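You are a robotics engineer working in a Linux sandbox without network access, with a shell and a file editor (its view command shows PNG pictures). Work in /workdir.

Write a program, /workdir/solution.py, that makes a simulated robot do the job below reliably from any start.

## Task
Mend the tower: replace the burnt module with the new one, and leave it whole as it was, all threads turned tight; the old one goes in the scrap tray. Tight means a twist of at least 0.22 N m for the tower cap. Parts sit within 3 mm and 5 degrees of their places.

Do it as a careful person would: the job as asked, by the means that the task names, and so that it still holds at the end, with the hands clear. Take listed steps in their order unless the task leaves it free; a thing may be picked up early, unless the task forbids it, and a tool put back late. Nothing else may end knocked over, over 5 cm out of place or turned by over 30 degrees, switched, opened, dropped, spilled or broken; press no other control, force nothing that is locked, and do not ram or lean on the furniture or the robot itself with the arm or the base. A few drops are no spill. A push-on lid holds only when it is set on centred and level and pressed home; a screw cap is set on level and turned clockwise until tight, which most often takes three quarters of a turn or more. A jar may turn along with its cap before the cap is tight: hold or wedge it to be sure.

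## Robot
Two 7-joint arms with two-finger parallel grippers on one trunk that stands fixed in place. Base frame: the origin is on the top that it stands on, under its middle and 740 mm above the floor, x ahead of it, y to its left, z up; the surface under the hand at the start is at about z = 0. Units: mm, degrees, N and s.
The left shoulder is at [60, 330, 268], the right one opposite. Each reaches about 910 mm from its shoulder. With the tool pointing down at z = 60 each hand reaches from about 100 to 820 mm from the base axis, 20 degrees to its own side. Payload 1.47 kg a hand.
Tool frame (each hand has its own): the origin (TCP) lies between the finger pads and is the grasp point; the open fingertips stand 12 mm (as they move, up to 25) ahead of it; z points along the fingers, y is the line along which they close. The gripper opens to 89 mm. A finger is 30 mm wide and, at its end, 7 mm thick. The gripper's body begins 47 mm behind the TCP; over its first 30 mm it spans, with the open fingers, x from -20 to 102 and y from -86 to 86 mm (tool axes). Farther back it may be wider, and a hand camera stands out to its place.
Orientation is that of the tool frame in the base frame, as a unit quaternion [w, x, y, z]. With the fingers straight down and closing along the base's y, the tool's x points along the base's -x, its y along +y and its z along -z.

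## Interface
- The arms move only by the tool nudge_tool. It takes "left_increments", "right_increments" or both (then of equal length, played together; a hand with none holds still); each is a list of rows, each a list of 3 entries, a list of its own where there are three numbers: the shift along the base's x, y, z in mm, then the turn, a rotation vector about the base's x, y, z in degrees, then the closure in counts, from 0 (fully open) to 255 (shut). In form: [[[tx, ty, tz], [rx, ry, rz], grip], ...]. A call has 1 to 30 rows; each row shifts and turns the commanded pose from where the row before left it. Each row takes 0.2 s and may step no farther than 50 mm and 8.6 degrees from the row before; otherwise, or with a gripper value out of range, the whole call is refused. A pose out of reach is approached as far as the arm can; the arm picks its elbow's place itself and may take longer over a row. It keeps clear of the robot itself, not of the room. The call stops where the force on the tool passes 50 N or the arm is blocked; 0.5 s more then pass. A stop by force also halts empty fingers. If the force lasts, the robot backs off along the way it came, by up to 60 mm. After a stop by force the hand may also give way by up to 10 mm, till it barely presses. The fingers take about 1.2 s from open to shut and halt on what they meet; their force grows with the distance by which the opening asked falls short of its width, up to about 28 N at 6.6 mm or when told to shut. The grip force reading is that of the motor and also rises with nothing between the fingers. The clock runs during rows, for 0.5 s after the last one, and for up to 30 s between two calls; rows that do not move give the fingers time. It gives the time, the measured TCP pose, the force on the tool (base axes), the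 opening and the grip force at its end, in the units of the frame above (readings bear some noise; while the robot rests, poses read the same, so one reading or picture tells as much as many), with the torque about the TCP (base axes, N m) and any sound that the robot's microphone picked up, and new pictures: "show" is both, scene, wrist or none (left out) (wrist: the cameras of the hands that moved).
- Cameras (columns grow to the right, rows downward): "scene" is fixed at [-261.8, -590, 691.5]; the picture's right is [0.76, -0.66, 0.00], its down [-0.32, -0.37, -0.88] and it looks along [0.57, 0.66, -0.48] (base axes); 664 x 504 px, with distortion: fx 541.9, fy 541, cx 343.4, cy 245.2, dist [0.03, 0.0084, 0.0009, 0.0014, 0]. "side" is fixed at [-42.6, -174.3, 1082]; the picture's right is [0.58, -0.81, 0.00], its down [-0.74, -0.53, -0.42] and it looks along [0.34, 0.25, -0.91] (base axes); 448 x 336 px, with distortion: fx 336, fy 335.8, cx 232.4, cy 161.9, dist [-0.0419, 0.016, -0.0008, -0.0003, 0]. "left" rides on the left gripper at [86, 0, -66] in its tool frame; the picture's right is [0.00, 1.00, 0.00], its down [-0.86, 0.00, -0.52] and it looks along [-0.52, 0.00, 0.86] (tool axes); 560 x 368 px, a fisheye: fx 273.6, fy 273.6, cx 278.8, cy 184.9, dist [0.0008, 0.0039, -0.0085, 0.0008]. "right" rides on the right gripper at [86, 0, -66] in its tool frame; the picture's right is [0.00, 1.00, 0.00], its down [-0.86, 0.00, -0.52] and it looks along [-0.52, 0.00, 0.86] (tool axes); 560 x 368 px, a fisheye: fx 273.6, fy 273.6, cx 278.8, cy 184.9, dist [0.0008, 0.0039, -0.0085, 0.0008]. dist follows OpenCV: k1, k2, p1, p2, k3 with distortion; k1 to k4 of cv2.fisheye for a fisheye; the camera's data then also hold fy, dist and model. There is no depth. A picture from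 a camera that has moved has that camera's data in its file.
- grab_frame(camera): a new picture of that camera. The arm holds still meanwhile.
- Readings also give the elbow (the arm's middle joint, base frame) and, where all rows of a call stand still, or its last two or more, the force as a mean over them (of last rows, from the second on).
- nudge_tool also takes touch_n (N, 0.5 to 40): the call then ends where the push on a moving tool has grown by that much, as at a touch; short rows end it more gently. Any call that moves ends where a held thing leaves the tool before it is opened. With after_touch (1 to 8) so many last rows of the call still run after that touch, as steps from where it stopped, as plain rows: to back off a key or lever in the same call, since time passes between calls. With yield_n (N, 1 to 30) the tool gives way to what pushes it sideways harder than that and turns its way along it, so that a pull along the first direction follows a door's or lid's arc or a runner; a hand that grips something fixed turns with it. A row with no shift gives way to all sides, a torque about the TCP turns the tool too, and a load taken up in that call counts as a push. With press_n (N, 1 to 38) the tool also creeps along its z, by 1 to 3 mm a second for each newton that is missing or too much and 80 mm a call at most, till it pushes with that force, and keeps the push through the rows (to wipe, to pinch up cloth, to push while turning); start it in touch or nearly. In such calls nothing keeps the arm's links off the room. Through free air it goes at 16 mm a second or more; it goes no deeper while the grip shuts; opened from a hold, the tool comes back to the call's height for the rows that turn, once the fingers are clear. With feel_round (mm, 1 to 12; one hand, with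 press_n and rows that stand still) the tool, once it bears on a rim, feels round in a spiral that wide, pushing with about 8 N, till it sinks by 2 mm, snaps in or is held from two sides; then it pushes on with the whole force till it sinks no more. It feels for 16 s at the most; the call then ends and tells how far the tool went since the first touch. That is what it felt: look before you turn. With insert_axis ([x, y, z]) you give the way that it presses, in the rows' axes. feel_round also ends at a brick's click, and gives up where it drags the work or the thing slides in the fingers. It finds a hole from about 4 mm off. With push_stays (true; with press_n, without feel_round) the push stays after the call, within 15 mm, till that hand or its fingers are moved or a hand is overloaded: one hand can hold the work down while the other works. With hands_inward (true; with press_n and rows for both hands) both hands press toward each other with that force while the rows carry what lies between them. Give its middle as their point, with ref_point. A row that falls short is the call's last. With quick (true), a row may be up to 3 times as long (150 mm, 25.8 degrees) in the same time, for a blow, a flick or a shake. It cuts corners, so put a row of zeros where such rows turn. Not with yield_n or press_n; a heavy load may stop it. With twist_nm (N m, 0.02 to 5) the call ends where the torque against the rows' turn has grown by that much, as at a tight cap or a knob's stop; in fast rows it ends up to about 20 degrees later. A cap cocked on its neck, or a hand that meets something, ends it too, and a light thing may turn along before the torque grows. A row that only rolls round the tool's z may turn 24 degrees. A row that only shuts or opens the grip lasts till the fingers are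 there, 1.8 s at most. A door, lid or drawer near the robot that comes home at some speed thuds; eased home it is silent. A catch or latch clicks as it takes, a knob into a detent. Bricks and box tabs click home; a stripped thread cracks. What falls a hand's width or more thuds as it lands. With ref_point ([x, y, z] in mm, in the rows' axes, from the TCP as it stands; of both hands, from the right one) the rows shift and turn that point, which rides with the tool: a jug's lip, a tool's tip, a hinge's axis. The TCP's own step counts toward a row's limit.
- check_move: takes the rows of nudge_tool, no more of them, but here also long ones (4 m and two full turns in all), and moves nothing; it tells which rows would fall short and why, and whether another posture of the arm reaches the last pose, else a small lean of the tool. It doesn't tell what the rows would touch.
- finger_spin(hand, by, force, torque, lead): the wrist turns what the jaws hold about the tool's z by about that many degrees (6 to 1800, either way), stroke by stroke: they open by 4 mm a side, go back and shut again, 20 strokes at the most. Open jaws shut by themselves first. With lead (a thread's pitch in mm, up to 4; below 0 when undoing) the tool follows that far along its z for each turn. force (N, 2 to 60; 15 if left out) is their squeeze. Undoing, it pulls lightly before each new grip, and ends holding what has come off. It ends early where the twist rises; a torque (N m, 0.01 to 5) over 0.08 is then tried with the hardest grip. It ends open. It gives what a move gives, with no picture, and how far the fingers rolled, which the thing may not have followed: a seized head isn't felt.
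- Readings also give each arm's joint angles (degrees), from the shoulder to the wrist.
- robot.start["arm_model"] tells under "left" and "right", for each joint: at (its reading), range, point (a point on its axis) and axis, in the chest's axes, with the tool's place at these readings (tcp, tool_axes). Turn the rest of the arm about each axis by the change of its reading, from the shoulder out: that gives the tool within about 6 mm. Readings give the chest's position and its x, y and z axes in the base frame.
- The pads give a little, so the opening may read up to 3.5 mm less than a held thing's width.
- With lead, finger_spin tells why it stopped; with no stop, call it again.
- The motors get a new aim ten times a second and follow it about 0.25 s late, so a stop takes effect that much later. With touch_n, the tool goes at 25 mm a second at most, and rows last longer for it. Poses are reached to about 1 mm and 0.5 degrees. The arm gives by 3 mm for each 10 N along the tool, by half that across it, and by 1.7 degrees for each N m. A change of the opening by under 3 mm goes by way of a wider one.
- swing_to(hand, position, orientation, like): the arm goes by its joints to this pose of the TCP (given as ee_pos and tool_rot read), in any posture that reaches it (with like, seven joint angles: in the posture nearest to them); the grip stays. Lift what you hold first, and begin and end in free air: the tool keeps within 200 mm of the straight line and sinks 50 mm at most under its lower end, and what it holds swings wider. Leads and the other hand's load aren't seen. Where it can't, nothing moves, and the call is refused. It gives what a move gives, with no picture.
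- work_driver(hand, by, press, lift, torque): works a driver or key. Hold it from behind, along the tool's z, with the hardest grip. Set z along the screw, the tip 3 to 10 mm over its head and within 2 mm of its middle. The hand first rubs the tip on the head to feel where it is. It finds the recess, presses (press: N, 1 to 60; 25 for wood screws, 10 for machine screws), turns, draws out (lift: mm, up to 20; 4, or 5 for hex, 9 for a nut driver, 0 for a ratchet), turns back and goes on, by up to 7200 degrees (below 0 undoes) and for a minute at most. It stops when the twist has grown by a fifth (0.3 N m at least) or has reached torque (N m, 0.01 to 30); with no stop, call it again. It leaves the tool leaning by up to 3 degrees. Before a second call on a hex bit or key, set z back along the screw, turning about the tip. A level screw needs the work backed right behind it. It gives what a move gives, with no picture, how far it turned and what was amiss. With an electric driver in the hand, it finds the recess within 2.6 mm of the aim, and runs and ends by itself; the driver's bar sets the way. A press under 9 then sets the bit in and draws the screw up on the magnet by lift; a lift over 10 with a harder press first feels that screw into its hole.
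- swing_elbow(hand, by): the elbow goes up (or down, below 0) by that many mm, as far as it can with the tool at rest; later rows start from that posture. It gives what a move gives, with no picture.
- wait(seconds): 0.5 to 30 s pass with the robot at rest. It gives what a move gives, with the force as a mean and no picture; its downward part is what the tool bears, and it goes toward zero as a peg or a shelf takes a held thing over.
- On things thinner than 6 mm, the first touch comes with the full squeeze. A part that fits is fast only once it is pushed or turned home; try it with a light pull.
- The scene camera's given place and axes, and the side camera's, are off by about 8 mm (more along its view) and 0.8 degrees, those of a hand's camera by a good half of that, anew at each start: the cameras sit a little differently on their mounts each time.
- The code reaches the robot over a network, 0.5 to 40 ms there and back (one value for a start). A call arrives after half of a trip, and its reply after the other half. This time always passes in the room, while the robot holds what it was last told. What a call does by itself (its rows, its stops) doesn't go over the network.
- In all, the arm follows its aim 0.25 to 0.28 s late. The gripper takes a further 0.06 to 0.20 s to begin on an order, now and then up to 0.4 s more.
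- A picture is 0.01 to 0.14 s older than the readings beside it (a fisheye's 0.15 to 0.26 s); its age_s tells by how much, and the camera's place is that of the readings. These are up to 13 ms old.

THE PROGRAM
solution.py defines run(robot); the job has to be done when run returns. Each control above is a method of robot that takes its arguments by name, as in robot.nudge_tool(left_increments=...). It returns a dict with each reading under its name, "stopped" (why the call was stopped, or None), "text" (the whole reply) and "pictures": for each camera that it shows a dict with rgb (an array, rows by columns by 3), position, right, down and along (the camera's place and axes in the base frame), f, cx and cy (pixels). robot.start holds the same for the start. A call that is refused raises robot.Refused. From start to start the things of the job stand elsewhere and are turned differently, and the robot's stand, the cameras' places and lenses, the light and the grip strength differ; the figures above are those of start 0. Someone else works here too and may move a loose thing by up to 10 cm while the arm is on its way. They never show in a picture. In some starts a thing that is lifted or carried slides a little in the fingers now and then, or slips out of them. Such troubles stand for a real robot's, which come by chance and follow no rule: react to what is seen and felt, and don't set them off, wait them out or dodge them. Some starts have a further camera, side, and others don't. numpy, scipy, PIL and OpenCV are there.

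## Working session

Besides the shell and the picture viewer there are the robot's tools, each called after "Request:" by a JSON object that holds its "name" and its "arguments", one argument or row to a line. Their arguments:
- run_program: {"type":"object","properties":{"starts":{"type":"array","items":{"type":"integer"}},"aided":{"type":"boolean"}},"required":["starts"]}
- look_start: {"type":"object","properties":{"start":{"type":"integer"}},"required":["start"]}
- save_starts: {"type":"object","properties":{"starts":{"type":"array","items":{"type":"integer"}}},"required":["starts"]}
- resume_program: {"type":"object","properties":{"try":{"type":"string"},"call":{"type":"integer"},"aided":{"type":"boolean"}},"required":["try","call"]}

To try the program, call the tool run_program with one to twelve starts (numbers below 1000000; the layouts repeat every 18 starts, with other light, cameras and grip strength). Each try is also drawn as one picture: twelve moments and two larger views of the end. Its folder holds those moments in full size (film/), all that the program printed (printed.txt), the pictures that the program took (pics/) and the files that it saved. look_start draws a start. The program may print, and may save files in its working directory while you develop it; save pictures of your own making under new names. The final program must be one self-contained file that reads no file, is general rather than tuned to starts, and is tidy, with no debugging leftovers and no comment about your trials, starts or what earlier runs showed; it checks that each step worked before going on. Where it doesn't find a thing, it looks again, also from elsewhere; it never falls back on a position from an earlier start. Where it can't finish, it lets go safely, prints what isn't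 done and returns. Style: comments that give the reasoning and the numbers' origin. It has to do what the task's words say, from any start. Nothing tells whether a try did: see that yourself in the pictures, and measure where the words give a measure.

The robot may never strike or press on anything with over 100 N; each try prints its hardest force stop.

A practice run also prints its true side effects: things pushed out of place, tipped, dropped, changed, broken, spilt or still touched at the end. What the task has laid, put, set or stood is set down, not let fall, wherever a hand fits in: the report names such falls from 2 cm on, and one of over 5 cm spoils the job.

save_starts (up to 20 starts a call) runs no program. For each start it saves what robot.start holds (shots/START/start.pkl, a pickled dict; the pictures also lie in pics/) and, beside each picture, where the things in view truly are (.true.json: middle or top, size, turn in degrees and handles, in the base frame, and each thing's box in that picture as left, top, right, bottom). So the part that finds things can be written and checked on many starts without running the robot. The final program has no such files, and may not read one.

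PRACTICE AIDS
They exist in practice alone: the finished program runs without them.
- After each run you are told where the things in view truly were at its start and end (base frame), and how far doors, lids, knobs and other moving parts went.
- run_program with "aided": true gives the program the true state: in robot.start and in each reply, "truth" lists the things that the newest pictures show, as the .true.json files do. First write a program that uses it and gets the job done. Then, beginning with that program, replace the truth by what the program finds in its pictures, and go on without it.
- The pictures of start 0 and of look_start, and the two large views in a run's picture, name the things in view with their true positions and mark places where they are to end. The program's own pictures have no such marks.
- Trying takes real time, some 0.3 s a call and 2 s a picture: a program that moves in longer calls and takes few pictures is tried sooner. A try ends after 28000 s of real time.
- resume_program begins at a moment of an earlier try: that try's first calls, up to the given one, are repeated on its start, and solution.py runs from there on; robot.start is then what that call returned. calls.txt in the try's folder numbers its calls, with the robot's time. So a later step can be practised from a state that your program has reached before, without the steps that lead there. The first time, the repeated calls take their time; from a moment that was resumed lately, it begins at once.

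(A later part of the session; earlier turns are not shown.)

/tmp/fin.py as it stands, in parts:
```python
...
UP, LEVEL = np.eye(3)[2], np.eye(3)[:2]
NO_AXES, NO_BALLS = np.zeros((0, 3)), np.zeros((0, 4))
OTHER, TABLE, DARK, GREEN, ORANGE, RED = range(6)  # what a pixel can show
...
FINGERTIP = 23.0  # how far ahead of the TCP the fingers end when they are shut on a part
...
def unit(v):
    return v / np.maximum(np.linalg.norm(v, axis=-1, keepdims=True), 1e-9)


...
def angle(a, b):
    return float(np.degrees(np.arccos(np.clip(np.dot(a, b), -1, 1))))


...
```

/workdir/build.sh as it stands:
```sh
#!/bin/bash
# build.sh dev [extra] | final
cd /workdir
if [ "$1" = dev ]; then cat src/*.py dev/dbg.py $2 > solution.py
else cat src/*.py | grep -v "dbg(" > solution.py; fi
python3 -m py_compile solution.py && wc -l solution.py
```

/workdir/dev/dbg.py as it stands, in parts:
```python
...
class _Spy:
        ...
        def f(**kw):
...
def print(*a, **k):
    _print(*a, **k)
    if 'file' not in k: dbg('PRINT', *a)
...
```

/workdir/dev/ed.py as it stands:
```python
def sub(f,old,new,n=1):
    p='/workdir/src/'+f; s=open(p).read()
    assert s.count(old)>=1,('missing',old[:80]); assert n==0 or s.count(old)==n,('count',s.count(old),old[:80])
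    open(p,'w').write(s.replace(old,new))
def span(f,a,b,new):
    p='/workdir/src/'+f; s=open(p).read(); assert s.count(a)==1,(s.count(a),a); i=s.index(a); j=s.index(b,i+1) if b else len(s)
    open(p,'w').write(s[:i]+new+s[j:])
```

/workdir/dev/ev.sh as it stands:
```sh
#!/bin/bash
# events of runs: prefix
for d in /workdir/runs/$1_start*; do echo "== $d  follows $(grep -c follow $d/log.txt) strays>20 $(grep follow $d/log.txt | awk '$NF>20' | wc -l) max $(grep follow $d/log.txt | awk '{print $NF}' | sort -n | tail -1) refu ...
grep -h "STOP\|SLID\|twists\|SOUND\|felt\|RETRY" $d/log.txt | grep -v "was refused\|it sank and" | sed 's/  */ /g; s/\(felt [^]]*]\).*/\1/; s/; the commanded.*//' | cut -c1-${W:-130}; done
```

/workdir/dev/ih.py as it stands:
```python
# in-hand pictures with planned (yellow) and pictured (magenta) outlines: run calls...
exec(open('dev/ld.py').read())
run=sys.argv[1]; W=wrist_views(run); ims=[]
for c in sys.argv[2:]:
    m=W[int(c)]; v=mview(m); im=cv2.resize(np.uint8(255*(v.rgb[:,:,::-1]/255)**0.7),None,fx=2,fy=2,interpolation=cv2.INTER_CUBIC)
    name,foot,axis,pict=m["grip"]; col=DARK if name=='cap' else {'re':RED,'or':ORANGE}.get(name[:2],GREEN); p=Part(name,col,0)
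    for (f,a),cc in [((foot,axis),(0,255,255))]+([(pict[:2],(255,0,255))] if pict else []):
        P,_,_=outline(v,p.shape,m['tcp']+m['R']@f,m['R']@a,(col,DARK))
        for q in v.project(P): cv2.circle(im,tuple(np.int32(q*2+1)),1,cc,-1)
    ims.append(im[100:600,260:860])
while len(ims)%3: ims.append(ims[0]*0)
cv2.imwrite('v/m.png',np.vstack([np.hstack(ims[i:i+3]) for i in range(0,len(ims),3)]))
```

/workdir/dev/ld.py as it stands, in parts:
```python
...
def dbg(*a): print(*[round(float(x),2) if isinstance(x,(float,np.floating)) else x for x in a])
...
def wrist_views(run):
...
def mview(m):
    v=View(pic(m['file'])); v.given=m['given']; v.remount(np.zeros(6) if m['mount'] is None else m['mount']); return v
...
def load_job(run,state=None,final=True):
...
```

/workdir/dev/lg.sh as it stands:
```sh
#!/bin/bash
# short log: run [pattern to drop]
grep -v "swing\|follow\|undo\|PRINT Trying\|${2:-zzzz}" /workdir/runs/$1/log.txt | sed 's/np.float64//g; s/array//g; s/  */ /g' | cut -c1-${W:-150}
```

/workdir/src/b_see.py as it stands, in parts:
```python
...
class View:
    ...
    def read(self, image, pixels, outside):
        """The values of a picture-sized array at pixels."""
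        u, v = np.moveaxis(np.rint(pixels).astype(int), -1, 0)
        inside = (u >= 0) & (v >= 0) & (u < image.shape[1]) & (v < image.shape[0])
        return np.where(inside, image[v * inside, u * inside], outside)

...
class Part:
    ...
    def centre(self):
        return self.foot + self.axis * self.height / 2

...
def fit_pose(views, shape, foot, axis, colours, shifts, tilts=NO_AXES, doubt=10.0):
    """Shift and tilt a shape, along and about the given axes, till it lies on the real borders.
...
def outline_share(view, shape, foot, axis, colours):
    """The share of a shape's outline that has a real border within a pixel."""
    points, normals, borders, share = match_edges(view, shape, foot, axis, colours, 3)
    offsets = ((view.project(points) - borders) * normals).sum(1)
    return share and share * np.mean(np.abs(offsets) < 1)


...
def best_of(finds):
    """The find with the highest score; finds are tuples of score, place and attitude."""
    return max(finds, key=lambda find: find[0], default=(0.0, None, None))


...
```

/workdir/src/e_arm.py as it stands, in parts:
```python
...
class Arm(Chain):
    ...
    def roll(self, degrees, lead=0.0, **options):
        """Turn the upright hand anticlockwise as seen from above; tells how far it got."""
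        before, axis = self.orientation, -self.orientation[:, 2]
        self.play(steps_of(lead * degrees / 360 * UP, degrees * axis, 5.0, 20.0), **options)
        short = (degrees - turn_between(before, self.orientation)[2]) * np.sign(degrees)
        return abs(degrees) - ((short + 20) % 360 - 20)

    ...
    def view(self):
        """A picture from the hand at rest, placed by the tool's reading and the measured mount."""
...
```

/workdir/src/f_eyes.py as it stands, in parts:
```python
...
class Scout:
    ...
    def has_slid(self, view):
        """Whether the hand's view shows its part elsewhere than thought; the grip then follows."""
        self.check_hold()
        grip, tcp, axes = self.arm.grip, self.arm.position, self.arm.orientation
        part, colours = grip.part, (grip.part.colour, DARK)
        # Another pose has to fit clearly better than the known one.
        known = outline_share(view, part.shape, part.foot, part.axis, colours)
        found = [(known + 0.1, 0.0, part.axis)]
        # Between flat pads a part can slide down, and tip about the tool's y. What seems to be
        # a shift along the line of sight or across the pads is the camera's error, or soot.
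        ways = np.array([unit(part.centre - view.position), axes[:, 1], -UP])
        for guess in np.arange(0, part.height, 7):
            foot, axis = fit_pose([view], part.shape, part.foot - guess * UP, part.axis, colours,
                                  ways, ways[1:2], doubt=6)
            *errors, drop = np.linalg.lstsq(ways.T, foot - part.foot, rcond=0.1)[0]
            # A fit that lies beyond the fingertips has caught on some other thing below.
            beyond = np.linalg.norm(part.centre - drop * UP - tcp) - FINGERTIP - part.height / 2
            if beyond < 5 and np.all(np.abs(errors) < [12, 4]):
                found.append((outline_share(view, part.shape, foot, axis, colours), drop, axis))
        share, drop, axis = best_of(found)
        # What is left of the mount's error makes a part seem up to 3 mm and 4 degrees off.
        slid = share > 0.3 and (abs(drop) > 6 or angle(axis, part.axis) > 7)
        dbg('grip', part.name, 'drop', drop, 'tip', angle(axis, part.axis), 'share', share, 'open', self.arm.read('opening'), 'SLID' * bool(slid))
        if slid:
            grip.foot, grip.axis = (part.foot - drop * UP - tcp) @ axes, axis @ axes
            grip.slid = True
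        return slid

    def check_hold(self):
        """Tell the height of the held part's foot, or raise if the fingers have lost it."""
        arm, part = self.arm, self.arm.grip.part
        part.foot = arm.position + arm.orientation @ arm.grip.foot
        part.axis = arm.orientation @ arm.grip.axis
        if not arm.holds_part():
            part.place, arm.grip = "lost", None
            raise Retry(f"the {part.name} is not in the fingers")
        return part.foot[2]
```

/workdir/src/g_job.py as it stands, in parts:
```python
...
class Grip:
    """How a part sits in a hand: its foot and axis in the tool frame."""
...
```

```bash
cd /workdir && dev/lg.sh 023_start200 "level route\|do up\|==\|search whole" | cut -c1-140 | head -75
```

```text
[269 508s] search cap [ 200. -150. 20.] 0.92 [([ 215.02, -141.17, 25. ]), ([-0.86, -0.51, 0. ])]
[269 508s] TRUTH-seen cap [ 3.03 1.5 -1. ] tilt 90 90
[279 529s] found again cap 0.95 [([ 199.15, -151.37, 25. ]), ([0.84, 0.54, 0. ])]
[279 529s] TRUTH-seen cap [ 1.01 0.7 -1. ] tilt 90 90
[283 534s] refresh cap 0.96 [ 199.19 -151.1 25. ] [0.87 0.49 0. ] [ 199.15 -151.37 25. ]
[283 534s] TRUTH-seen cap [ 0.69 0.91 -1. ] tilt 90 90
[287 539s] refresh cap 0.86 [ 199.09 -151.11 25. ] [0.85 0.53 0. ] [ 199.19 -151.1 25. ]
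[287 539s] TRUTH-seen cap [ 1.02 0.53 -1. ] tilt 90 90
[306 573s] search cap [ 199.09 -151.11 20. ] 0.94 [([ 210.09, -143.17, 0. ]), ([0., 0., 1.])]
[306 573s] TRUTH-seen cap [-1.09 -0.83 0.5 ] tilt 180 0
[314 586s] found again cap 0.89 [([ 208.93, -145.01, 21. ]), ([ 0., 0., -1.])]
[314 586s] TRUTH-seen cap [0.07 1.01 0.5 ] tilt 180 180
[319 593s] search cap [ 208.93 -145.01 20. ] 0.95 [([ 208.72, -144.48, 21. ]), ([ 0., 0., -1.])]
[319 593s] TRUTH-seen cap [0.28 0.48 0.5 ] tilt 180 180
[329 613s] found again cap 0.91 [([ 209.69, -144.19, 21. ]), ([ 0., 0., -1.])]
[329 613s] TRUTH-seen cap [-0.69 0.19 0.5 ] tilt 180 180
[332 619s] search cap [ 209.69 -144.19 20. ] 0.85 [([ 201.07, -123.12, 25. ]), ([ 0.07, -1. , 0. ])]
[332 619s] TRUTH-seen cap [ 7.17 -10.41 -14. ] tilt 180 90
[338 630s] found again cap 0.89 [([ 208.99, -144.54, 21. ]), ([ 0., 0., -1.])]
[338 630s] TRUTH-seen cap [0.01 0.54 0.5 ] tilt 180 180
[345 644s] search cap [ 208.99 -144.54 20. ] 0.94 [([ 209.76, -144.62, 21. ]), ([ 0., 0., -1.])]
[345 644s] TRUTH-seen cap [-0.76 0.62 0.5 ] tilt 180 180
[357 667s] found again cap 0.95 [([ 209.41, -144.94, 21. ]), ([ 0., 0., -1.])]
[357 667s] TRUTH-seen cap [-0.41 0.94 0.5 ] tilt 180 180
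[357 667s] way cap left 122.0 3.25 None
[357 667s] way cap left 180.0 2.32 None
[357 667s] way cap right 122.0 3.31 None
[357 667s] way cap right 180.0 6.06 None
[362 677s] refresh cap 0.93 [ 209.57 -143.26 21. ] [ 0. 0. -1.] [ 209.41 -144.94 21. ]
[362 677s] TRUTH-seen cap [-0.57 -0.74 0.5 ] tilt 180 180
[366 683s] refresh cap 0.73 [ 209.34 -144.18 21. ] [ 0. 0. -1.] [ 209.57 -143.26 21. ]
[366 683s] TRUTH-seen cap [-0.34 0.18 0.5 ] tilt 180 180
[371 689s] grip cap drop -0.85 tip 0.04 share 0.79 open 48.4 
[383 708s] grip cap drop 0.13 tip 0.01 share 0.79 open 48.4 
[385 713s] set down cap -0.22 [-1. -0.1 0.7]
[385 713s] TRUTH-seen cap [ 0.21 0.42 -1. ] tilt 90 90
[390 719s] refresh cap 0.78 [ 197.28 -100.47 25. ] [ 0.98 0.18 -0. ] [ 199.45 -100.24 25. ]
[390 719s] TRUTH-seen cap [ 2.39 0.58 -1. ] tilt 90 90
[390 719s] way cap left 32.0 3.08 None
[390 719s] way cap left 90.0 1.99 None
[390 719s] way cap right 32.0 4.09 None
[390 719s] way cap right 90.0 3.67 None
[396 725s] refresh cap 0.8 [ 199.77 -100.45 25. ] [ 0.98 0.2 -0. ] [ 197.28 -100.47 25. ]
[396 725s] TRUTH-seen cap [-0.07 0.38 -1. ] tilt 90 90
[400 730s] refresh cap 0.76 [ 199.64 -100.67 25. ] [ 0.97 0.24 -0. ] [ 199.77 -100.45 25. ]
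[400 730s] TRUTH-seen cap [ 0.15 0.19 -1. ] tilt 90 90
[404 736s] grip cap drop -2.97 tip 1.9 share 0.47 open 48.4 
[415 753s] grip cap drop 0.0 tip 0.0 share 0.29 open 48.4 
[417 756s] TRUTH-model [-0.56 0.16 -0.48] tilt 3 0.22
[417 756s] set down cap 31.68 [-0.2 0.3 -0.5]
[417 756s] RETRY the cap did not come to rest at the height expected
[420 759s] TRUTH-model [-0.77 0.08 31.29] tilt 3 0.16
[420 759s] grip cap drop 0.0 tip 0.0 share 0.1 open 48.4 
[427 770s] TRUTH-model [-0.96 0.06 31.1 ] tilt 3 0.2
[427 770s] grip cap drop 0.0 tip 0.0 share 0.1 open 48.4 
[428 771s] TRUTH-model [-0.77 0.29 31.89] tilt 4 0.22
[430 780s] TRUTH-model [-0.67 0.69 31.09] tilt 4 0.22
[430 780s] set down cap -29.89 [0.4 1.2 0.8]
[430 780s] TRUTH-seen cap [-0.67 0.73 1.5 ] tilt 4 0
[435 786s] refresh cap 0.73 [ 100.6 -100.17 0. ] [0. 0. 1.] [ 99.67 -100.73 0. ]
[435 786s] TRUTH-seen cap [-1.6 0.17 0.5 ] tilt 0 0
[435 786s] way cap left 0.0 2.24 2.53
[441 793s] refresh cap 0.76 [ 99.36 -100.49 0. ] [0. 0. 1.] [ 100.6 -100.17 0. ]
[441 793s] TRUTH-seen cap [-0.36 0.49 0.5 ] tilt 0 0
[445 798s] refresh cap 0.69 [ 100.06 -100.92 0. ] [0. 0. 1.] [ 99.36 -100.49 0. ]
[445 798s] TRUTH-seen cap [-1.06 0.92 0.5 ] tilt 0 0
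[450 804s] grip cap drop 0.7 tip 3.59 share 0.52 open 49.9 
[464 824s] grip cap drop 0.81 tip 3.9 share 0.61 open 49.9 
[473 835s] 134.3 over rod [ 0.42 -0.25 134.3 ]
[474 837s] 122.0 on rod [ 0.12 -0.05 122. ] [0.6 0.7 1.4]
[504 898s] twists [0.25 0.28 0.74 0.61]
[507 900s] on rod? cap 1.72 -0.79
[508 902s] PRINT The tower is mended.
```

```bash
cd /workdir && ./build.sh dev
```

```text
1947 solution.py
```

Request:
{"name": "run_program", "arguments": {
  "starts": [209,216,217,220,221,222,224,225,226,228,230,231]
}}

```text
start 209: the program ran to its end; ended at 1016 s after 649 calls; force stops 0; side effects: none; picture: runs/024_start209/film.png
truly, at the start (base frame, mm): new module middle [215.0, 120.0, 19.0], turned 175.0 degrees; orange module middle [260.0, 300.0, 72.0], turned -90.0 degrees; red module middle [260.0, 300.0, 104.0], turned -90.0 degrees; tower cap middle [260.0, 300.0, 128.0], turned -90.0 degrees; burnt module middle [260.0, 300.0, 41.0], turned -90.0 degrees; scrap top [250.0, 590.0, 4.0], turned -90.0 degrees; tower leaflet middle [513.0, 343.0, 133.0], turned -100.0 degrees; scrap tray middle [250.0, 590.0, 15.0], turned -90.0 degrees
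truly, at the end (base frame, mm): new module middle [260.0, 300.0, 41.0], turned 155.0 degrees; orange module middle [260.0, 300.0, 72.0], turned 121.0 degrees; red module middle [260.0, 300.0, 104.0], turned -10.0 degrees; tower cap middle [260.0, 300.0, 128.0], turned 11.0 degrees; burnt module middle [250.0, 590.0, 23.0], turned -14.0 degrees; scrap top [250.0, 590.0, 4.0], turned -90.0 degrees; tower leaflet middle [513.0, 343.0, 133.0], turned -100.0 degrees; scrap tray middle [250.0, 590.0, 15.0], turned -90.0 degrees
Trying again: the new module is not where it was.
Trying again: the cap did not come to rest at the height expected.
Trying again: the cap did not come to rest at the height expected.
Trying again: there is no level way to that place.
Trying again: there is no level way to that place.
Trying again: the cap did not come to rest at the height expected.
Trying again: the cap did not come to rest at the height expected.
Trying again: the cap did not come to rest at the height expected.
Trying again: the cap did not come to rest at the height expected.
Trying again: the cap did not come to rest at the height expected.
Trying again: the cap did not come to rest at the height expected.
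Trying again: the cap did not come to rest at the height expected.
Trying again: the cap did not come to rest at the height expected.
Trying again: the cap did not come to rest at the height expected.
The tower is mended.
sim 1016 s, 649 calls, real 907 s, cpu 97 s

start 216: the program ran to its end; ended at 602 s after 366 calls; force stops 0; side effects: none; picture: runs/024_start216/film.png
truly, at the start (base frame, mm): new module middle [221.0, -93.0, 19.0], turned 39.0 degrees; orange module middle [210.0, 100.0, 72.0], turned -90.0 degrees; red module middle [210.0, 100.0, 104.0], turned -90.0 degrees; tower cap middle [210.0, 100.0, 128.0], turned -90.0 degrees; burnt module middle [210.0, 100.0, 41.0], turned -90.0 degrees; scrap top [200.0, 390.0, 4.0], turned -90.0 degrees; notebook middle [370.0, -450.0, 7.0], turned -96.0 degrees; hard hat middle [430.0, 620.0, 70.0], turned -70.0 degrees; scrap tray middle [200.0, 390.0, 15.0], turned -90.0 degrees
truly, at the end (base frame, mm): new module middle [210.0, 100.0, 41.0], turned -51.0 degrees; orange module middle [210.0, 100.0, 72.0], turned -154.0 degrees; red module middle [210.0, 100.0, 104.0], turned -120.0 degrees; tower cap middle [210.0, 100.0, 128.0], turned 60.0 degrees; burnt module middle [200.0, 390.0, 23.0], turned -130.0 degrees; scrap top [200.0, 390.0, 4.0], turned -90.0 degrees; tower leaflet middle [525.0, 201.0, 133.0], turned -87.0 degrees; hard hat middle [430.0, 620.0, 70.0], turned -70.0 degrees; scrap tray middle [200.0, 390.0, 15.0], turned -90.0 degrees
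Trying again: the orange module has moved.
The tower is mended.
sim 602 s, 366 calls, real 514 s, cpu 39 s

start 217: the program ran to its end; ended at 606 s after 373 calls; force stops 0; side effects: none; picture: runs/024_start217/film.png
truly, at the start (base frame, mm): new module middle [217.0, -253.0, 19.0], turned -165.0 degrees; orange module middle [210.0, -50.0, 72.0], turned -90.0 degrees; red module middle [210.0, -50.0, 104.0], turned -90.0 degrees; tower cap middle [210.0, -50.0, 128.0], turned -90.0 degrees; burnt module middle [210.0, -50.0, 41.0], turned -90.0 degrees; scrap top [200.0, 240.0, 4.0], turned -90.0 degrees; tower leaflet middle [521.0, -108.0, 133.0], turned -108.0 degrees
truly, at the end (base frame, mm): new module middle [210.0, -50.0, 41.0], turned 66.0 degrees; orange module middle [210.0, -51.0, 72.0], turned -70.0 degrees; red module middle [210.0, -50.0, 104.0], turned -101.0 degrees; tower cap middle [210.0, -50.0, 128.0], turned 116.0 degrees; burnt module middle [198.0, 239.0, 23.0], turned -30.0 degrees; scrap top [200.0, 240.0, 4.0], turned -90.0 degrees
Trying again: there is no level way to that place.
Trying again: there is no level way to that place.
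The tower is mended.
sim 606 s, 373 calls, real 541 s, cpu 42 s

start 220: the program ran to its end; ended at 656 s after 400 calls; force stops 0; side effects: none; picture: runs/024_start220/film.png
truly, at the start (base frame, mm): new module middle [201.0, -23.0, 19.0], turned 163.0 degrees; orange module middle [260.0, 200.0, 72.0], turned -90.0 degrees; red module middle [260.0, 200.0, 104.0], turned -90.0 degrees; tower cap middle [260.0, 200.0, 128.0], turned -90.0 degrees; burnt module middle [260.0, 200.0, 41.0], turned -90.0 degrees; scrap top [250.0, 490.0, 4.0], turned -90.0 degrees; tower leaflet middle [537.0, 174.0, 133.0], turned -73.0 degrees; scrap tray middle [250.0, 490.0, 15.0], turned -90.0 degrees; hard hat middle [480.0, 720.0, 70.0], turned -70.0 degrees
truly, at the end (base frame, mm): new module middle [260.0, 200.0, 41.0], turned 124.0 degrees; orange module middle [260.0, 200.0, 72.0], turned 170.0 degrees; red module middle [260.0, 201.0, 104.0], turned -35.0 degrees; tower cap middle [260.0, 200.0, 128.0], turned -38.0 degrees; burnt module middle [254.0, 490.0, 23.0], turned -50.0 degrees; scrap top [250.0, 490.0, 4.0], turned -90.0 degrees; tower leaflet middle [537.0, 174.0, 133.0], turned -73.0 degrees; scrap tray middle [250.0, 490.0, 15.0], turned -90.0 degrees
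The tower is mended.
sim 656 s, 400 calls, real 556 s, cpu 45 s

start 221: the program ran to its end; ended at 643 s after 421 calls; force stops 0; side effects: none; picture: runs/024_start221/film.png
truly, at the start (base frame, mm): new module middle [343.0, -76.0, 19.0], turned -83.0 degrees; orange module middle [210.0, 200.0, 72.0], turned -90.0 degrees; red module middle [210.0, 200.0, 104.0], turned -90.0 degrees; tower cap middle [210.0, 200.0, 128.0], turned -90.0 degrees; burnt module middle [210.0, 200.0, 41.0], turned -90.0 degrees; scrap top [200.0, 490.0, 4.0], turned -90.0 degrees; tower leaflet middle [541.0, 278.0, 133.0], turned -89.0 degrees; hard hat middle [430.0, 720.0, 70.0], turned -70.0 degrees; scrap tray middle [200.0, 490.0, 15.0], turned -90.0 degrees
truly, at the end (base frame, mm): new module middle [210.0, 200.0, 41.0], turned 28.0 degrees; orange module middle [210.0, 200.0, 72.0], turned -80.0 degrees; red module middle [210.0, 200.0, 104.0], turned -111.0 degrees; tower cap middle [210.0, 200.0, 128.0], turned -84.0 degrees; burnt module middle [206.0, 494.0, 23.0], turned -50.0 degrees; scrap top [200.0, 490.0, 4.0], turned -90.0 degrees; scrap tray middle [200.0, 490.0, 15.0], turned -90.0 degrees; tower leaflet middle [541.0, 278.0, 133.0], turned -89.0 degrees; hard hat middle [430.0, 720.0, 70.0], turned -70.0 degrees; notebook middle [370.0, -350.0, 7.0], turned -96.0 degrees
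Trying again: there is no level way to that place.
The tower is mended.
sim 643 s, 421 calls, real 582 s, cpu 35 s

start 222: the program ran to its end; ended at 634 s after 390 calls; force stops 0; side effects: none; picture: runs/024_start222/film.png
truly, at the start (base frame, mm): new module middle [221.0, -5.0, 19.0], turned -153.0 degrees; orange module middle [260.0, 200.0, 72.0], turned -90.0 degrees; red module middle [260.0, 200.0, 104.0], turned -90.0 degrees; tower cap middle [260.0, 200.0, 128.0], turned -90.0 degrees; burnt module middle [260.0, 200.0, 41.0], turned -90.0 degrees; scrap top [250.0, 490.0, 4.0], turned -90.0 degrees; tower leaflet middle [587.0, 293.0, 133.0], turned -109.0 degrees; scrap tray middle [250.0, 490.0, 15.0], turned -90.0 degrees; hard hat middle [480.0, 720.0, 70.0], turned -70.0 degrees
truly, at the end (base frame, mm): new module middle [260.0, 200.0, 41.0], turned 147.0 degrees; orange module middle [260.0, 200.0, 72.0], turned -141.0 degrees; red module middle [260.0, 200.0, 104.0], turned -111.0 degrees; tower cap middle [260.0, 200.0, 128.0], turned -103.0 degrees; burnt module middle [244.0, 495.0, 23.0], turned -110.0 degrees; scrap top [250.0, 490.0, 4.0], turned -90.0 degrees; scrap tray middle [250.0, 490.0, 15.0], turned -90.0 degrees; notebook middle [420.0, -350.0, 7.0], turned -96.0 degrees; tower leaflet middle [587.0, 293.0, 133.0], turned -109.0 degrees
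The tower is mended.
sim 634 s, 389 calls, real 549 s, cpu 31 s

start 224: the program ran to its end; ended at 634 s after 390 calls; force stops 0; side effects: none; picture: runs/024_start224/film.png
truly, at the start (base frame, mm): new module middle [199.0, -339.0, 19.0], turned -172.0 degrees; orange module middle [160.0, -200.0, 72.0], turned -90.0 degrees; red module middle [160.0, -200.0, 104.0], turned -90.0 degrees; tower cap middle [160.0, -200.0, 128.0], turned -90.0 degrees; burnt module middle [160.0, -200.0, 41.0], turned -90.0 degrees; scrap top [150.0, 90.0, 4.0], turned -90.0 degrees; tower leaflet middle [455.0, -297.0, 133.0], turned -107.0 degrees; scrap tray middle [150.0, 90.0, 15.0], turned -90.0 degrees; hard hat middle [380.0, 320.0, 70.0], turned -70.0 degrees
truly, at the end (base frame, mm): new module middle [160.0, -200.0, 41.0], turned 128.0 degrees; orange module middle [160.0, -200.0, 72.0], turned 4.0 degrees; red module middle [160.0, -201.0, 104.0], turned 154.0 degrees; tower cap middle [160.0, -200.0, 128.0], turned 3.0 degrees; burnt module middle [156.0, 84.0, 23.0], turned -150.0 degrees; scrap top [150.0, 90.0, 4.0], turned -90.0 degrees; tower leaflet middle [455.0, -297.0, 133.0], turned -107.0 degrees; notebook middle [320.0, -750.0, 7.0], turned -96.0 degrees; scrap tray middle [150.0, 90.0, 15.0], turned -90.0 degrees
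The tower is mended.
sim 634 s, 390 calls, real 565 s, cpu 48 s

start 225: the program ran to its end; ended at 596 s after 379 calls; force stops 0; side effects: none; picture: runs/024_start225/film.png
truly, at the start (base frame, mm): new module middle [195.0, 69.0, 19.0], turned 109.0 degrees; orange module middle [260.0, 200.0, 72.0], turned -90.0 degrees; red module middle [260.0, 200.0, 104.0], turned -90.0 degrees; tower cap middle [260.0, 200.0, 128.0], turned -90.0 degrees; burnt module middle [260.0, 200.0, 41.0], turned -90.0 degrees; scrap top [250.0, 490.0, 4.0], turned -90.0 degrees; tower leaflet middle [502.0, 143.0, 133.0], turned -85.0 degrees; scrap tray middle [250.0, 490.0, 15.0], turned -90.0 degrees
truly, at the end (base frame, mm): new module middle [260.0, 200.0, 41.0], turned 119.0 degrees; orange module middle [260.0, 199.0, 72.0], turned -110.0 degrees; red module middle [260.0, 200.0, 104.0], turned -70.0 degrees; tower cap middle [260.0, 200.0, 128.0], turned 172.0 degrees; burnt module middle [250.0, 495.0, 23.0], turned -74.0 degrees; scrap top [250.0, 490.0, 4.0], turned -90.0 degrees; tower leaflet middle [502.0, 143.0, 133.0], turned -85.0 degrees
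Trying again: there is no level way to that place.
The tower is mended.
sim 596 s, 379 calls, real 533 s, cpu 32 s

start 226: the program ran to its end; ended at 790 s after 484 calls; force stops 0; side effects: none; picture: runs/024_start226/film.png
truly, at the start (base frame, mm): new module middle [316.0, 193.0, 19.0], turned 140.0 degrees; orange module middle [210.0, 250.0, 72.0], turned -90.0 degrees; red module middle [210.0, 250.0, 104.0], turned -90.0 degrees; tower cap middle [210.0, 250.0, 128.0], turned -90.0 degrees; burnt module middle [210.0, 250.0, 41.0], turned -90.0 degrees; scrap top [200.0, 540.0, 4.0], turned -90.0 degrees; tower leaflet middle [493.0, 382.0, 133.0], turned -84.0 degrees; hard hat middle [430.0, 770.0, 70.0], turned -70.0 degrees; scrap tray middle [200.0, 540.0, 15.0], turned -90.0 degrees
truly, at the end (base frame, mm): new module middle [210.0, 250.0, 41.0], turned 134.0 degrees; orange module middle [210.0, 250.0, 72.0], turned -1.0 degrees; red module middle [210.0, 250.0, 104.0], turned -121.0 degrees; tower cap middle [210.0, 250.0, 128.0], turned 73.0 degrees; burnt module middle [194.0, 540.0, 23.0], turned -49.0 degrees; scrap top [200.0, 540.0, 4.0], turned -90.0 degrees; tower leaflet middle [493.0, 382.0, 133.0], turned -84.0 degrees; scrap tray middle [200.0, 540.0, 15.0], turned -90.0 degrees; hard hat middle [430.0, 770.0, 70.0], turned -70.0 degrees
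Trying again: the arm was stopped on its way.
Trying again: the red module is not in the fingers.
The tower is mended.
sim 790 s, 484 calls, real 677 s, cpu 57 s

start 228: the program ran to its end; ended at 718 s after 491 calls; force stops 0; side effects: none; picture: runs/024_start228/film.png
truly, at the start (base frame, mm): new module middle [227.0, 180.0, 19.0], turned 147.0 degrees; orange module middle [400.0, 40.0, 72.0], turned 180.0 degrees; red module middle [400.0, 40.0, 104.0], turned -180.0 degrees; tower cap middle [400.0, 40.0, 128.0], turned -180.0 degrees; burnt module middle [400.0, 40.0, 41.0], turned 180.0 degrees; scrap top [690.0, 50.0, 4.0], turned 180.0 degrees; tower leaflet middle [438.0, -135.0, 133.0], turned -176.0 degrees
truly, at the end (base frame, mm): new module middle [400.0, 40.0, 41.0], turned -86.0 degrees; orange module middle [400.0, 40.0, 72.0], turned -150.0 degrees; red module middle [400.0, 40.0, 104.0], turned 70.0 degrees; tower cap middle [400.0, 40.0, 128.0], turned -100.0 degrees; burnt module middle [689.0, 49.0, 23.0], turned 170.0 degrees; scrap top [690.0, 50.0, 4.0], turned 180.0 degrees; tower leaflet middle [438.0, -135.0, 133.0], turned -176.0 degrees
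Trying again: the new module has moved.
The tower is mended.
sim 718 s, 491 calls, real 630 s, cpu 38 s

start 230: the program ran to its end; ended at 643 s after 397 calls; force stops 0; side effects: none; picture: runs/024_start230/film.png
truly, at the start (base frame, mm): new module middle [269.0, -293.0, 19.0], turned 88.0 degrees; orange module middle [160.0, -200.0, 72.0], turned -90.0 degrees; red module middle [160.0, -200.0, 104.0], turned -90.0 degrees; tower cap middle [160.0, -200.0, 128.0], turned -90.0 degrees; burnt module middle [160.0, -200.0, 41.0], turned -90.0 degrees; scrap top [150.0, 90.0, 4.0], turned -90.0 degrees; tower leaflet middle [451.0, -314.0, 133.0], turned -84.0 degrees; scrap tray middle [150.0, 90.0, 15.0], turned -90.0 degrees
truly, at the end (base frame, mm): new module middle [160.0, -201.0, 41.0], turned 27.0 degrees; orange module middle [160.0, -200.0, 72.0], turned -121.0 degrees; red module middle [160.0, -201.0, 104.0], turned -91.0 degrees; tower cap middle [160.0, -200.0, 128.0], turned 92.0 degrees; burnt module middle [146.0, 95.0, 23.0], turned -139.0 degrees; scrap top [150.0, 90.0, 4.0], turned -90.0 degrees; scrap tray middle [150.0, 90.0, 15.0], turned -90.0 degrees; tower leaflet middle [451.0, -314.0, 133.0], turned -84.0 degrees
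The tower is mended.
sim 643 s, 391 calls, real 560 s, cpu 53 s

start 231: the program ran to its end; ended at 620 s after 375 calls; force stops 0; side effects: none; picture: runs/024_start231/film.png
truly, at the start (base frame, mm): new module middle [191.0, 68.0, 19.0], turned -92.0 degrees; orange module middle [210.0, 150.0, 72.0], turned -90.0 degrees; red module middle [210.0, 150.0, 104.0], turned -90.0 degrees; tower cap middle [210.0, 150.0, 128.0], turned -90.0 degrees; burnt module middle [210.0, 150.0, 41.0], turned -90.0 degrees; scrap top [200.0, 440.0, 4.0], turned -90.0 degrees; tower leaflet middle [518.0, 87.0, 133.0], turned -71.0 degrees; hard hat middle [430.0, 670.0, 70.0], turned -70.0 degrees; scrap tray middle [200.0, 440.0, 15.0], turned -90.0 degrees
truly, at the end (base frame, mm): new module middle [210.0, 149.0, 41.0], turned -54.0 degrees; orange module middle [210.0, 150.0, 72.0], turned 13.0 degrees; red module middle [210.0, 149.0, 104.0], turned -54.0 degrees; tower cap middle [210.0, 150.0, 128.0], turned -133.0 degrees; burnt module middle [200.0, 434.0, 23.0], turned -49.0 degrees; scrap top [200.0, 440.0, 4.0], turned -90.0 degrees; tower leaflet middle [518.0, 87.0, 133.0], turned -71.0 degrees; scrap tray middle [200.0, 440.0, 15.0], turned -90.0 degrees
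The tower is mended.
sim 620 s, 375 calls, real 565 s, cpu 30 s
```

```bash
cd /workdir; dev/lg.sh 024_start209 "level route\|do up" | sed -n '/screw the cap on/,$p' | cut -c1-120 | head -75; W=110 dev/ev.sh 024 | sed -n '/start216/,$p' | grep -v "no level way" | sed 's#/workdir/runs/##'
```

```text
[341 547s] == screw the cap on tight
[341 547s] way cap left 0.0 2.86 10.25
[341 547s] way cap left 32.0 2.79 None
[341 547s] way cap right 0.0 2.01 4.48
[345 552s] refresh cap 0.95 [347.94 50.88 0. ] [0. 0. 1.] [347.73 50.43 0. ]
[349 557s] refresh cap 0.87 [348.05 52.12 0. ] [0. 0. 1.] [347.94 50.88 0. ]
[353 562s] grip cap drop 0.38 tip 3.06 share 0.58 open 49.4 
[367 586s] grip cap drop -1.71 tip 30.9 share 0.34 open 49.4 SLID
[369 588s] grip cap drop -1.66 tip 2.42 share 0.24 open 49.4 
[377 602s] grip cap drop 4.3 tip 5.25 share 0.44 open 49.4 
[379 605s] set down cap 14.08 [ 0.5 0.3 -0.4]
[379 605s] RETRY the cap did not come to rest at the height expected
[382 608s] grip cap drop -17.1 tip 1.01 share 0.46 open 49.4 SLID
[390 621s] grip cap drop 0.0 tip 0.0 share 0.1 open 49.4 
[392 625s] set down cap 16.15 [ 0.1 -0.4 -0.5]
[392 625s] RETRY the cap did not come to rest at the height expected
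[395 628s] grip cap drop -18.74 tip 1.41 share 0.65 open 49.4 SLID
[395 628s] RETRY there is no level way to that place
[397 632s] grip cap drop 1.49 tip 0.15 share 0.65 open 49.4 
[397 632s] RETRY there is no level way to that place
[399 635s] grip cap drop 1.49 tip 0.23 share 0.66 open 49.4 
[408 654s] grip cap drop 1.03 tip 1.08 share 0.65 open 49.4 
[410 658s] set down cap 13.85 [-0.5 -0.2 0.6]
[410 658s] RETRY the cap did not come to rest at the height expected
[413 661s] grip cap drop -15.15 tip 0.2 share 0.61 open 49.4 SLID
[421 673s] grip cap drop 0.88 tip 0.36 share 0.63 open 49.4 
[423 677s] set down cap 14.97 [1.2 0.4 0.5]
[423 677s] RETRY the cap did not come to rest at the height expected
[426 680s] grip cap drop -13.97 tip 3.33 share 0.55 open 49.4 SLID
[434 692s] grip cap drop 0.78 tip 0.1 share 0.62 open 49.2 
[436 696s] set down cap 13.08 [ 0.1 -0.1 0.4]
[436 696s] RETRY the cap did not come to rest at the height expected
[439 699s] grip cap drop -13.2 tip 0.78 share 0.6 open 49.2 SLID
[447 712s] grip cap drop 0.61 tip 2.39 share 0.61 open 49.2 
[449 716s] set down cap 13.21 [-0.5 -0.3 0.4]
[449 716s] RETRY the cap did not come to rest at the height expected
[452 719s] grip cap drop -13.66 tip 2.69 share 0.6 open 49.2 SLID
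[461 733s] grip cap drop 1.08 tip 0.08 share 0.59 open 49.2 
[463 736s] set down cap 14.23 [0.2 0.1 0.6]
[463 736s] RETRY the cap did not come to rest at the height expected
[466 740s] grip cap drop -12.7 tip 0.62 share 0.6 open 48.3 SLID
[473 752s] grip cap drop 0.88 tip 0.67 share 0.62 open 48.3 
[475 755s] set down cap 12.93 [-0.7 0.5 0.8]
[475 755s] RETRY the cap did not come to rest at the height expected
[478 758s] grip cap drop -13.19 tip 0.8 share 0.64 open 48.3 SLID
[487 772s] grip cap drop 0.87 tip 0.51 share 0.62 open 48.3 
[489 776s] set down cap 13.36 [-0.6 -0.2 -0.2]
[489 776s] RETRY the cap did not come to rest at the height expected
[492 779s] grip cap drop -13.9 tip 0.52 share 0.61 open 48.3 SLID
[501 795s] grip cap drop 0.94 tip 0.53 share 0.66 open 48.3 
[503 798s] set down cap 16.7 [-0.2 0.6 0.6]
[503 798s] RETRY the cap did not come to rest at the height expected
[506 801s] grip cap drop -16.73 tip 0.02 share 0.62 open 48.3 SLID
[518 819s] grip cap drop 1.9 tip 1.03 share 0.64 open 48.3 
[520 823s] set down cap 16.71 [ 0.2 -0.2 -0.5]
[520 823s] RETRY the cap did not come to rest at the height expected
[523 826s] grip cap drop -2.81 tip 0.03 share 0.63 open 48.3 
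[531 841s] grip cap drop -2.73 tip 0.79 share 0.65 open 48.3 
[533 846s] set down cap -0.4 [ 0.4 -0.2 0.8]
[538 852s] refresh cap 0.97 [347.19 7.41 0. ] [0. 0. 1.] [350.53 -0.1 0. ]
[538 852s] way cap right 0.0 2.12 4.51
[543 856s] refresh cap 0.95 [347.42 6.47 0. ] [0. 0. 1.] [347.19 7.41 0. ]
[547 861s] refresh cap 0.94 [347.7 5.66 0. ] [0. 0. 1.] [347.42 6.47 0. ]
[553 869s] grip cap drop 0.52 tip 3.03 share 0.64 open 49.8 
[566 890s] grip cap drop 0.4 tip 3.63 share 0.39 open 49.8 
[573 898s] 134.5 over rod [ -0.21 -0.07 134.5 ]
[574 901s] 121.6 on rod [ -0.11 0.13 121.6 ] [ 0.5 1.3 -0.6]
[637 998s] twists [0.25 0.29 0.08 0.26 0.39 0.27 0.62]
[640 1000s] on rod? cap 1.48 -0.87
[641 1002s] == look the finished work over
[646 1011s] refresh burnt module 0.68 [251.84 590.28 4. ] [0. 0. 1.] [250.32 589.93 4. ]
[649 1016s] search whole tower [259.93 299.92 20. ] 0.83 [([259.81, 300.21, 0. ]), ([0., 0., 1.])]
[649 1016s] PRINT The tower is mended.
== 024_start216  follows 38 strays>20 4 max 30.52 refused 0 short 0
[220 374s] RETRY the orange module has moved
[354 583s] twists [0.3 0.35 0.42 0.55]
== 024_start217  follows 41 strays>20 9 max 112.55 refused 0 short 0
[244 413s] 54.0 felt [-0.76 -0.37 54. ]
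[356 584s] twists [0.29 0.37 0.44 0.54]
== 024_start220  follows 42 strays>20 7 max 50.01 refused 0 short 0
[235 404s] 48.09 felt [-1.44 1.35 48.09]
[388 640s] twists [0.23 0.1 0.24 0.37 0.41 0.35 0.59]
== 024_start221  follows 45 strays>20 23 max 70.12 refused 0 short 0
[276 435s] 54.2 felt [-0.1 0.36 54.2 ]
[407 627s] twists [0.28 0.4 0.44]
== 024_start222  follows 48 strays>20 20 max 44.04 refused 1 short 0
[255 418s] 54.2 felt [ 0.1 -0.61 54.2 ]
[290 484s] 85.2 felt [-1.06 0.99 85.2 ]
[371 609s] twists [0.23 0.28 0.34 0.33 0.39 0.29 0.3 0.73]
== 024_start224  follows 38 strays>20 14 max 51.56 refused 0 short 0
[376 616s] twists [0.28 0.39 0.4 ]
== 024_start225  follows 45 strays>20 16 max 48.46 refused 0 short 0
[363 576s] twists [-0.07 0.35 0.12 0.59 0.65]
== 024_start226  follows 46 strays>20 10 max 33.34 refused 0 short 0
[223 385s] STOP nudge_tool stopped in row 9 (left hand): the held thing left the tool
[223 385s] RETRY the arm was stopped on its way
[223 385s] RETRY the new module is not in the fingers
[268 451s] 51.79 felt [-0.41 0.83 51.79]
[317 521s] grip red module drop 20.82 tip 1.29 share 0.64 open 49.9 SLID
[342 556s] STOP nudge_tool stopped in row 7 (left hand): the held thing left the tool
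[342 556s] RETRY the red module is not in the fingers
[419 683s] 122.41 felt [ 0.59 -0.16 122.41]
[468 766s] twists [0.47 0.06 0.2 0.26 0.73]
== 024_start228  follows 40 strays>20 16 max 56.79 refused 0 short 0
[250 383s] RETRY the new module has moved
[389 578s] 122.1 felt [ 0.27 -0.41 122.1 ]
[477 700s] twists [0.27 0.36 0.45 0.28 0.2 0.21 0.51]
== 024_start230  follows 43 strays>20 14 max 73.65 refused 6 short 0
[9 18s] RETRY the right arm found no clear route
[13 29s] RETRY the robot refused the way
[16 36s] RETRY the robot refused the way
[16 36s] RETRY the right arm cannot get out of the way
[378 626s] twists [0.15 0.24 0.29 0.47 0.47]
== 024_start231  follows 45 strays>20 14 max 34.34 refused 0 short 0
[250 420s] 54.1 felt [ 0.37 -0. 54.1 ]
[283 469s] 86.6 felt [ 0.48 -0.08 86.6 ]
[323 526s] 122.6 felt [ 1.32 0.15 122.6 ]
[358 596s] twists [0.22 0.3 0.29 0.22 0.49 0.84]
```

```bash
cd /workdir && python3 dev/ih.py runs/024_start209 353 367 369 377 408 531; grep -h " grip cap" runs/02[04]*/log.txt | grep -v "open 48.3" | awk '{print $(NF-2-($NF=="SLID"))}' | sort -n | head -12 | tr '\n' ' '
```

```text
0.1 0.24 0.32 0.34 0.37 0.37 0.39 0.4 0.41 0.42 0.42 0.43 
```

View /workdir/v/m.png

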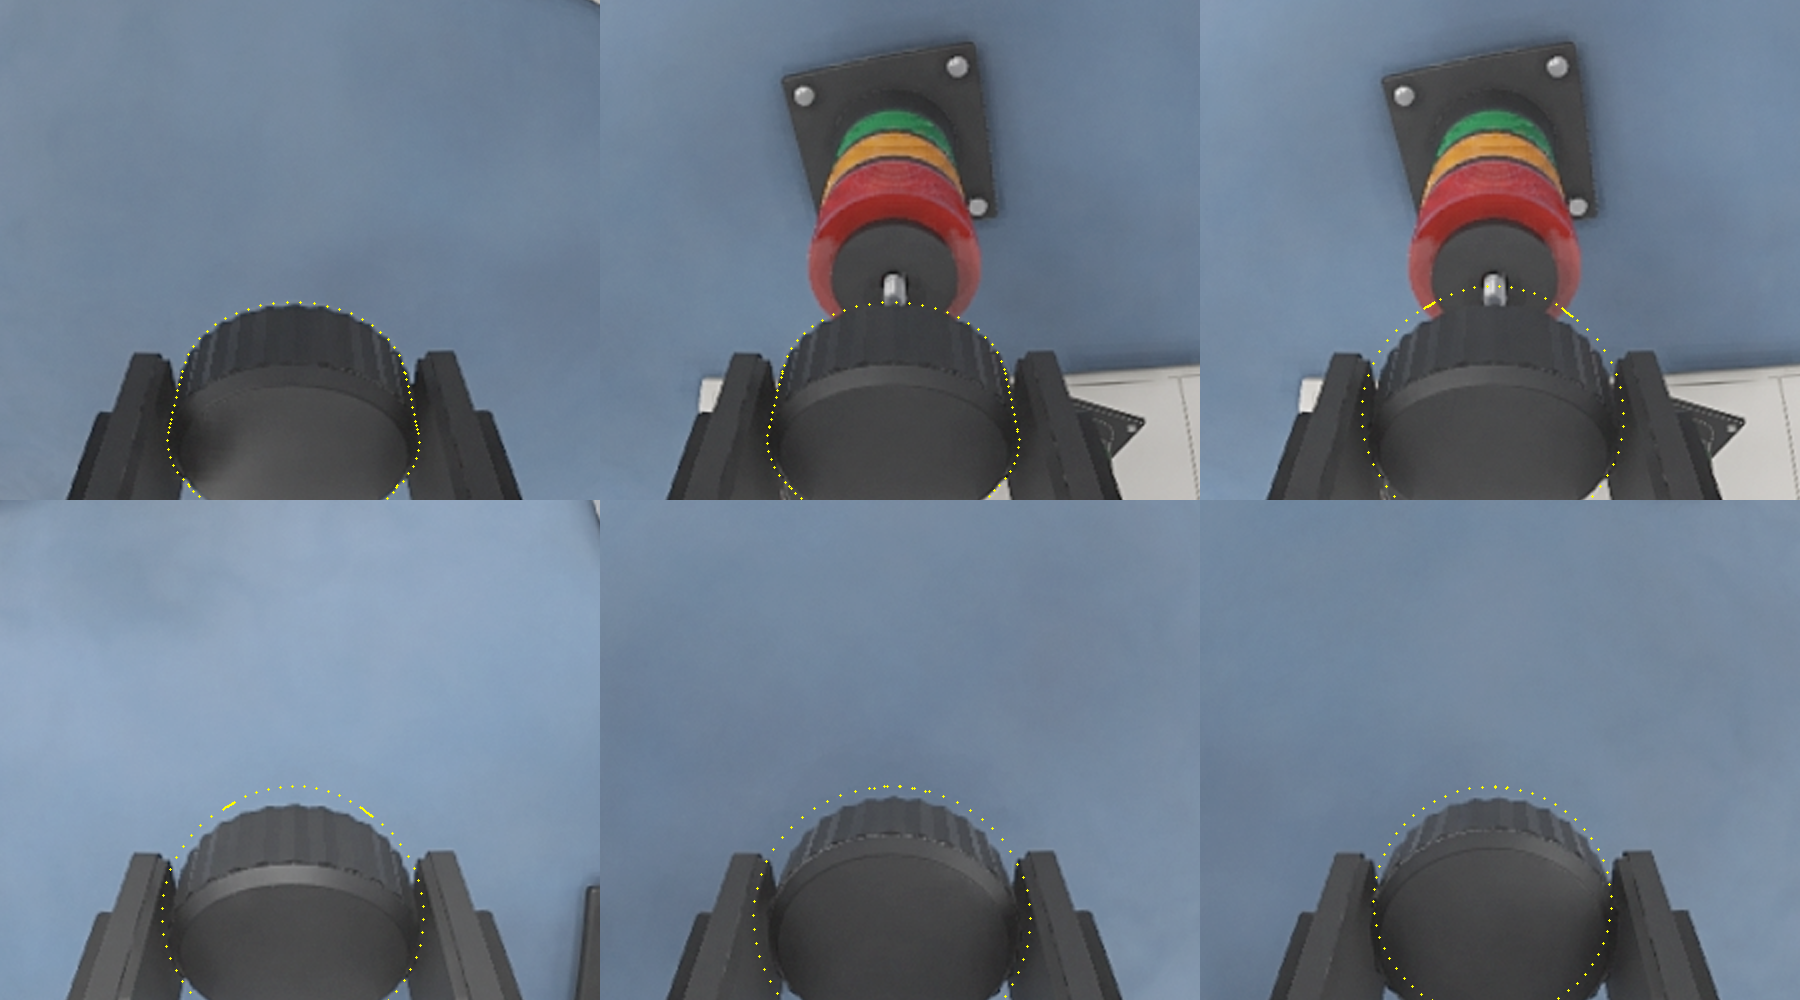

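```bash
cd /workdir && cat > /tmp/e5.py <<'EOF'
exec(open('/workdir/dev/ed.py').read())
span('f_eyes.py','        part, colours = grip.part, (grip.part.colour, DARK)','    def check_hold','''        part, colours, found = grip.part, (grip.part.colour, DARK), [(0.25, False, 0.0, UP)]
        # Between flat pads a part can slide down, and tip about the tool's y. What seems to be
        # a shift along the line of sight or across the pads is the camera's error, or soot.
        ways = np.array([unit(part.centre - view.position), axes[:, 1], -UP])
        guesses = [(0, NO_AXES, 2)] + [(drop, ways[1:2], 6) for drop in np.arange(0, part.height, 7)]
        for drop, tilts, doubt in guesses:
            foot, axis = fit_pose([view], part.shape, part.foot - drop * UP, part.axis, colours,
                                  ways, tilts, doubt)
            *errors, drop = np.linalg.lstsq(ways.T, foot - part.foot, rcond=0.1)[0]
            # What is left of the mount's error makes a part seem up to 3 mm and 4 degrees off.
            slid = drop > 6 or angle(axis, part.axis) > 8
            # A fit that lies beyond the fingertips has caught on some other thing below.
            beyond = np.linalg.norm(part.centre - drop * UP - tcp) - FINGERTIP - part.height / 2
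            if beyond < 5 and np.all(np.abs(errors) < [12, 4]):
                share = outline_share(view, part.shape, foot, axis, colours)
                found.append((share - 0.2 * slid, slid, max(drop, 0), axis))  # a slide needs proof
        _, slid, drop, axis = best_of(found)
        dbg('grip', part.name, 'drop', drop, 'tip', angle(axis, part.axis), 'share', _, 'open', self.arm.read('opening'), 'still', max(f[0] for f in found if not f[1]), 'slid', max([f[0] + .2 for f in found if f[1]] + [0]), 'SLID' * bool(slid))
        if slid:
            grip.foot, grip.axis = (part.foot - drop * UP - tcp) @ axes, axis @ axes
            grip.slid = True
        return slid

''')
EOF
python3 /tmp/e5.py; cat > dev/t12.py <<'EOF'
# replay has_slid on in-hand pictures, with the grip as it was at the first picture after the grasp
exec(open('dev/ld.py').read())
for run in sys.argv[1:]:
    j=load_job(run); W=wrist_views(run); first=None; n=0
    for c,m in W.items():
        if not m['grip']: first=None; continue
        if first is None or first[0]!=m['grip'][0]: first=m['grip']; n=0
        n+=1
        if n>4: continue
        arm=j.arm=j.arms[m['side']=='right']; part=[p for p in j.parts if p.name==m['grip'][0]][0]
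        arm.mount=m['mount']; arm.grip=Grip(part,*first[1:3])
        j.rig.reading={m['side']+'_ee_pos':m['tcp'],m['side']+'_tool_rot':np.roll(Rotation.from_matrix(m['R']).as_quat(),1),m['side']+'_opening':49}
        j.check_hold(); T=[t for t in m['truth'] or [] if part.name in t['name']]
        print(run[5:],c,'T',(int(part.centre[2]-T[0]['centre'][2]),int(T[0].get('tilt',0)-angle(part.axis,UP))) if T else '(?, ?)',end=' '); j.has_slid(mview(m))
EOF
(python3 dev/t12.py runs/012_start{3,7} runs/013_start7 runs/015_start13 runs/01[78]_* runs/020_* > /tmp/o1.txt 2>&1 &  python3 dev/t12.py runs/019_* runs/024_* > /tmp/o2.txt 2>&1; wait); cat /tmp/o1.txt /tmp/o2.txt | sed 's/ module//; s/open 49.0//' > /tmp/o.txt; wc -l /tmp/o.txt; awk '{for(i=1;i<=NF;i++){if($i=="still")a=$(i+1); if($i=="slid")b=$(i+1)}; if (b>a+0.03 || /Error/) print}' /tmp/o.txt
```

```text
698 /tmp/o.txt
012_start7 147 T (0, 0) grip cap drop 0.81 tip 0.0 share 0.43  still 0.43 slid 0.55 
013_start7 130 T (1, 0) grip cap drop 1.52 tip 0.0 share 0.38  still 0.38 slid 0.45 
015_start13 434 T (27, 0) grip orange drop 26.61 tip 1.08 share 0.55  still 0.25 slid 0.75 SLID
015_start13 442 T (27, 0) grip orange drop 26.9 tip 0.65 share 0.53  still 0.25 slid 0.73 SLID
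015_start13 464 T (26, 0) grip orange drop 26.18 tip 0.71 share 0.49  still 0.25 slid 0.69 SLID
015_start13 469 T (26, 0) grip orange drop 26.01 tip 1.28 share 0.55  still 0.25 slid 0.75 SLID
020_start201 267 T (?, ?) grip red drop 17.86 tip 0.44 share 0.41  still 0.25 slid 0.61 SLID
020_start201 274 T (?, ?) grip red drop 17.88 tip 0.45 share 0.43  still 0.25 slid 0.63 SLID
024_start209 367 T (?, ?) grip cap drop 0.44 tip 3.26 share 0.31  still 0.31 slid 0.34 
024_start226 317 T (?, ?) grip red drop 20.82 tip 1.29 share 0.44  still 0.25 slid 0.64 SLID
024_start226 324 T (?, ?) grip red drop 20.87 tip 1.36 share 0.51  still 0.25 slid 0.71 SLID
```

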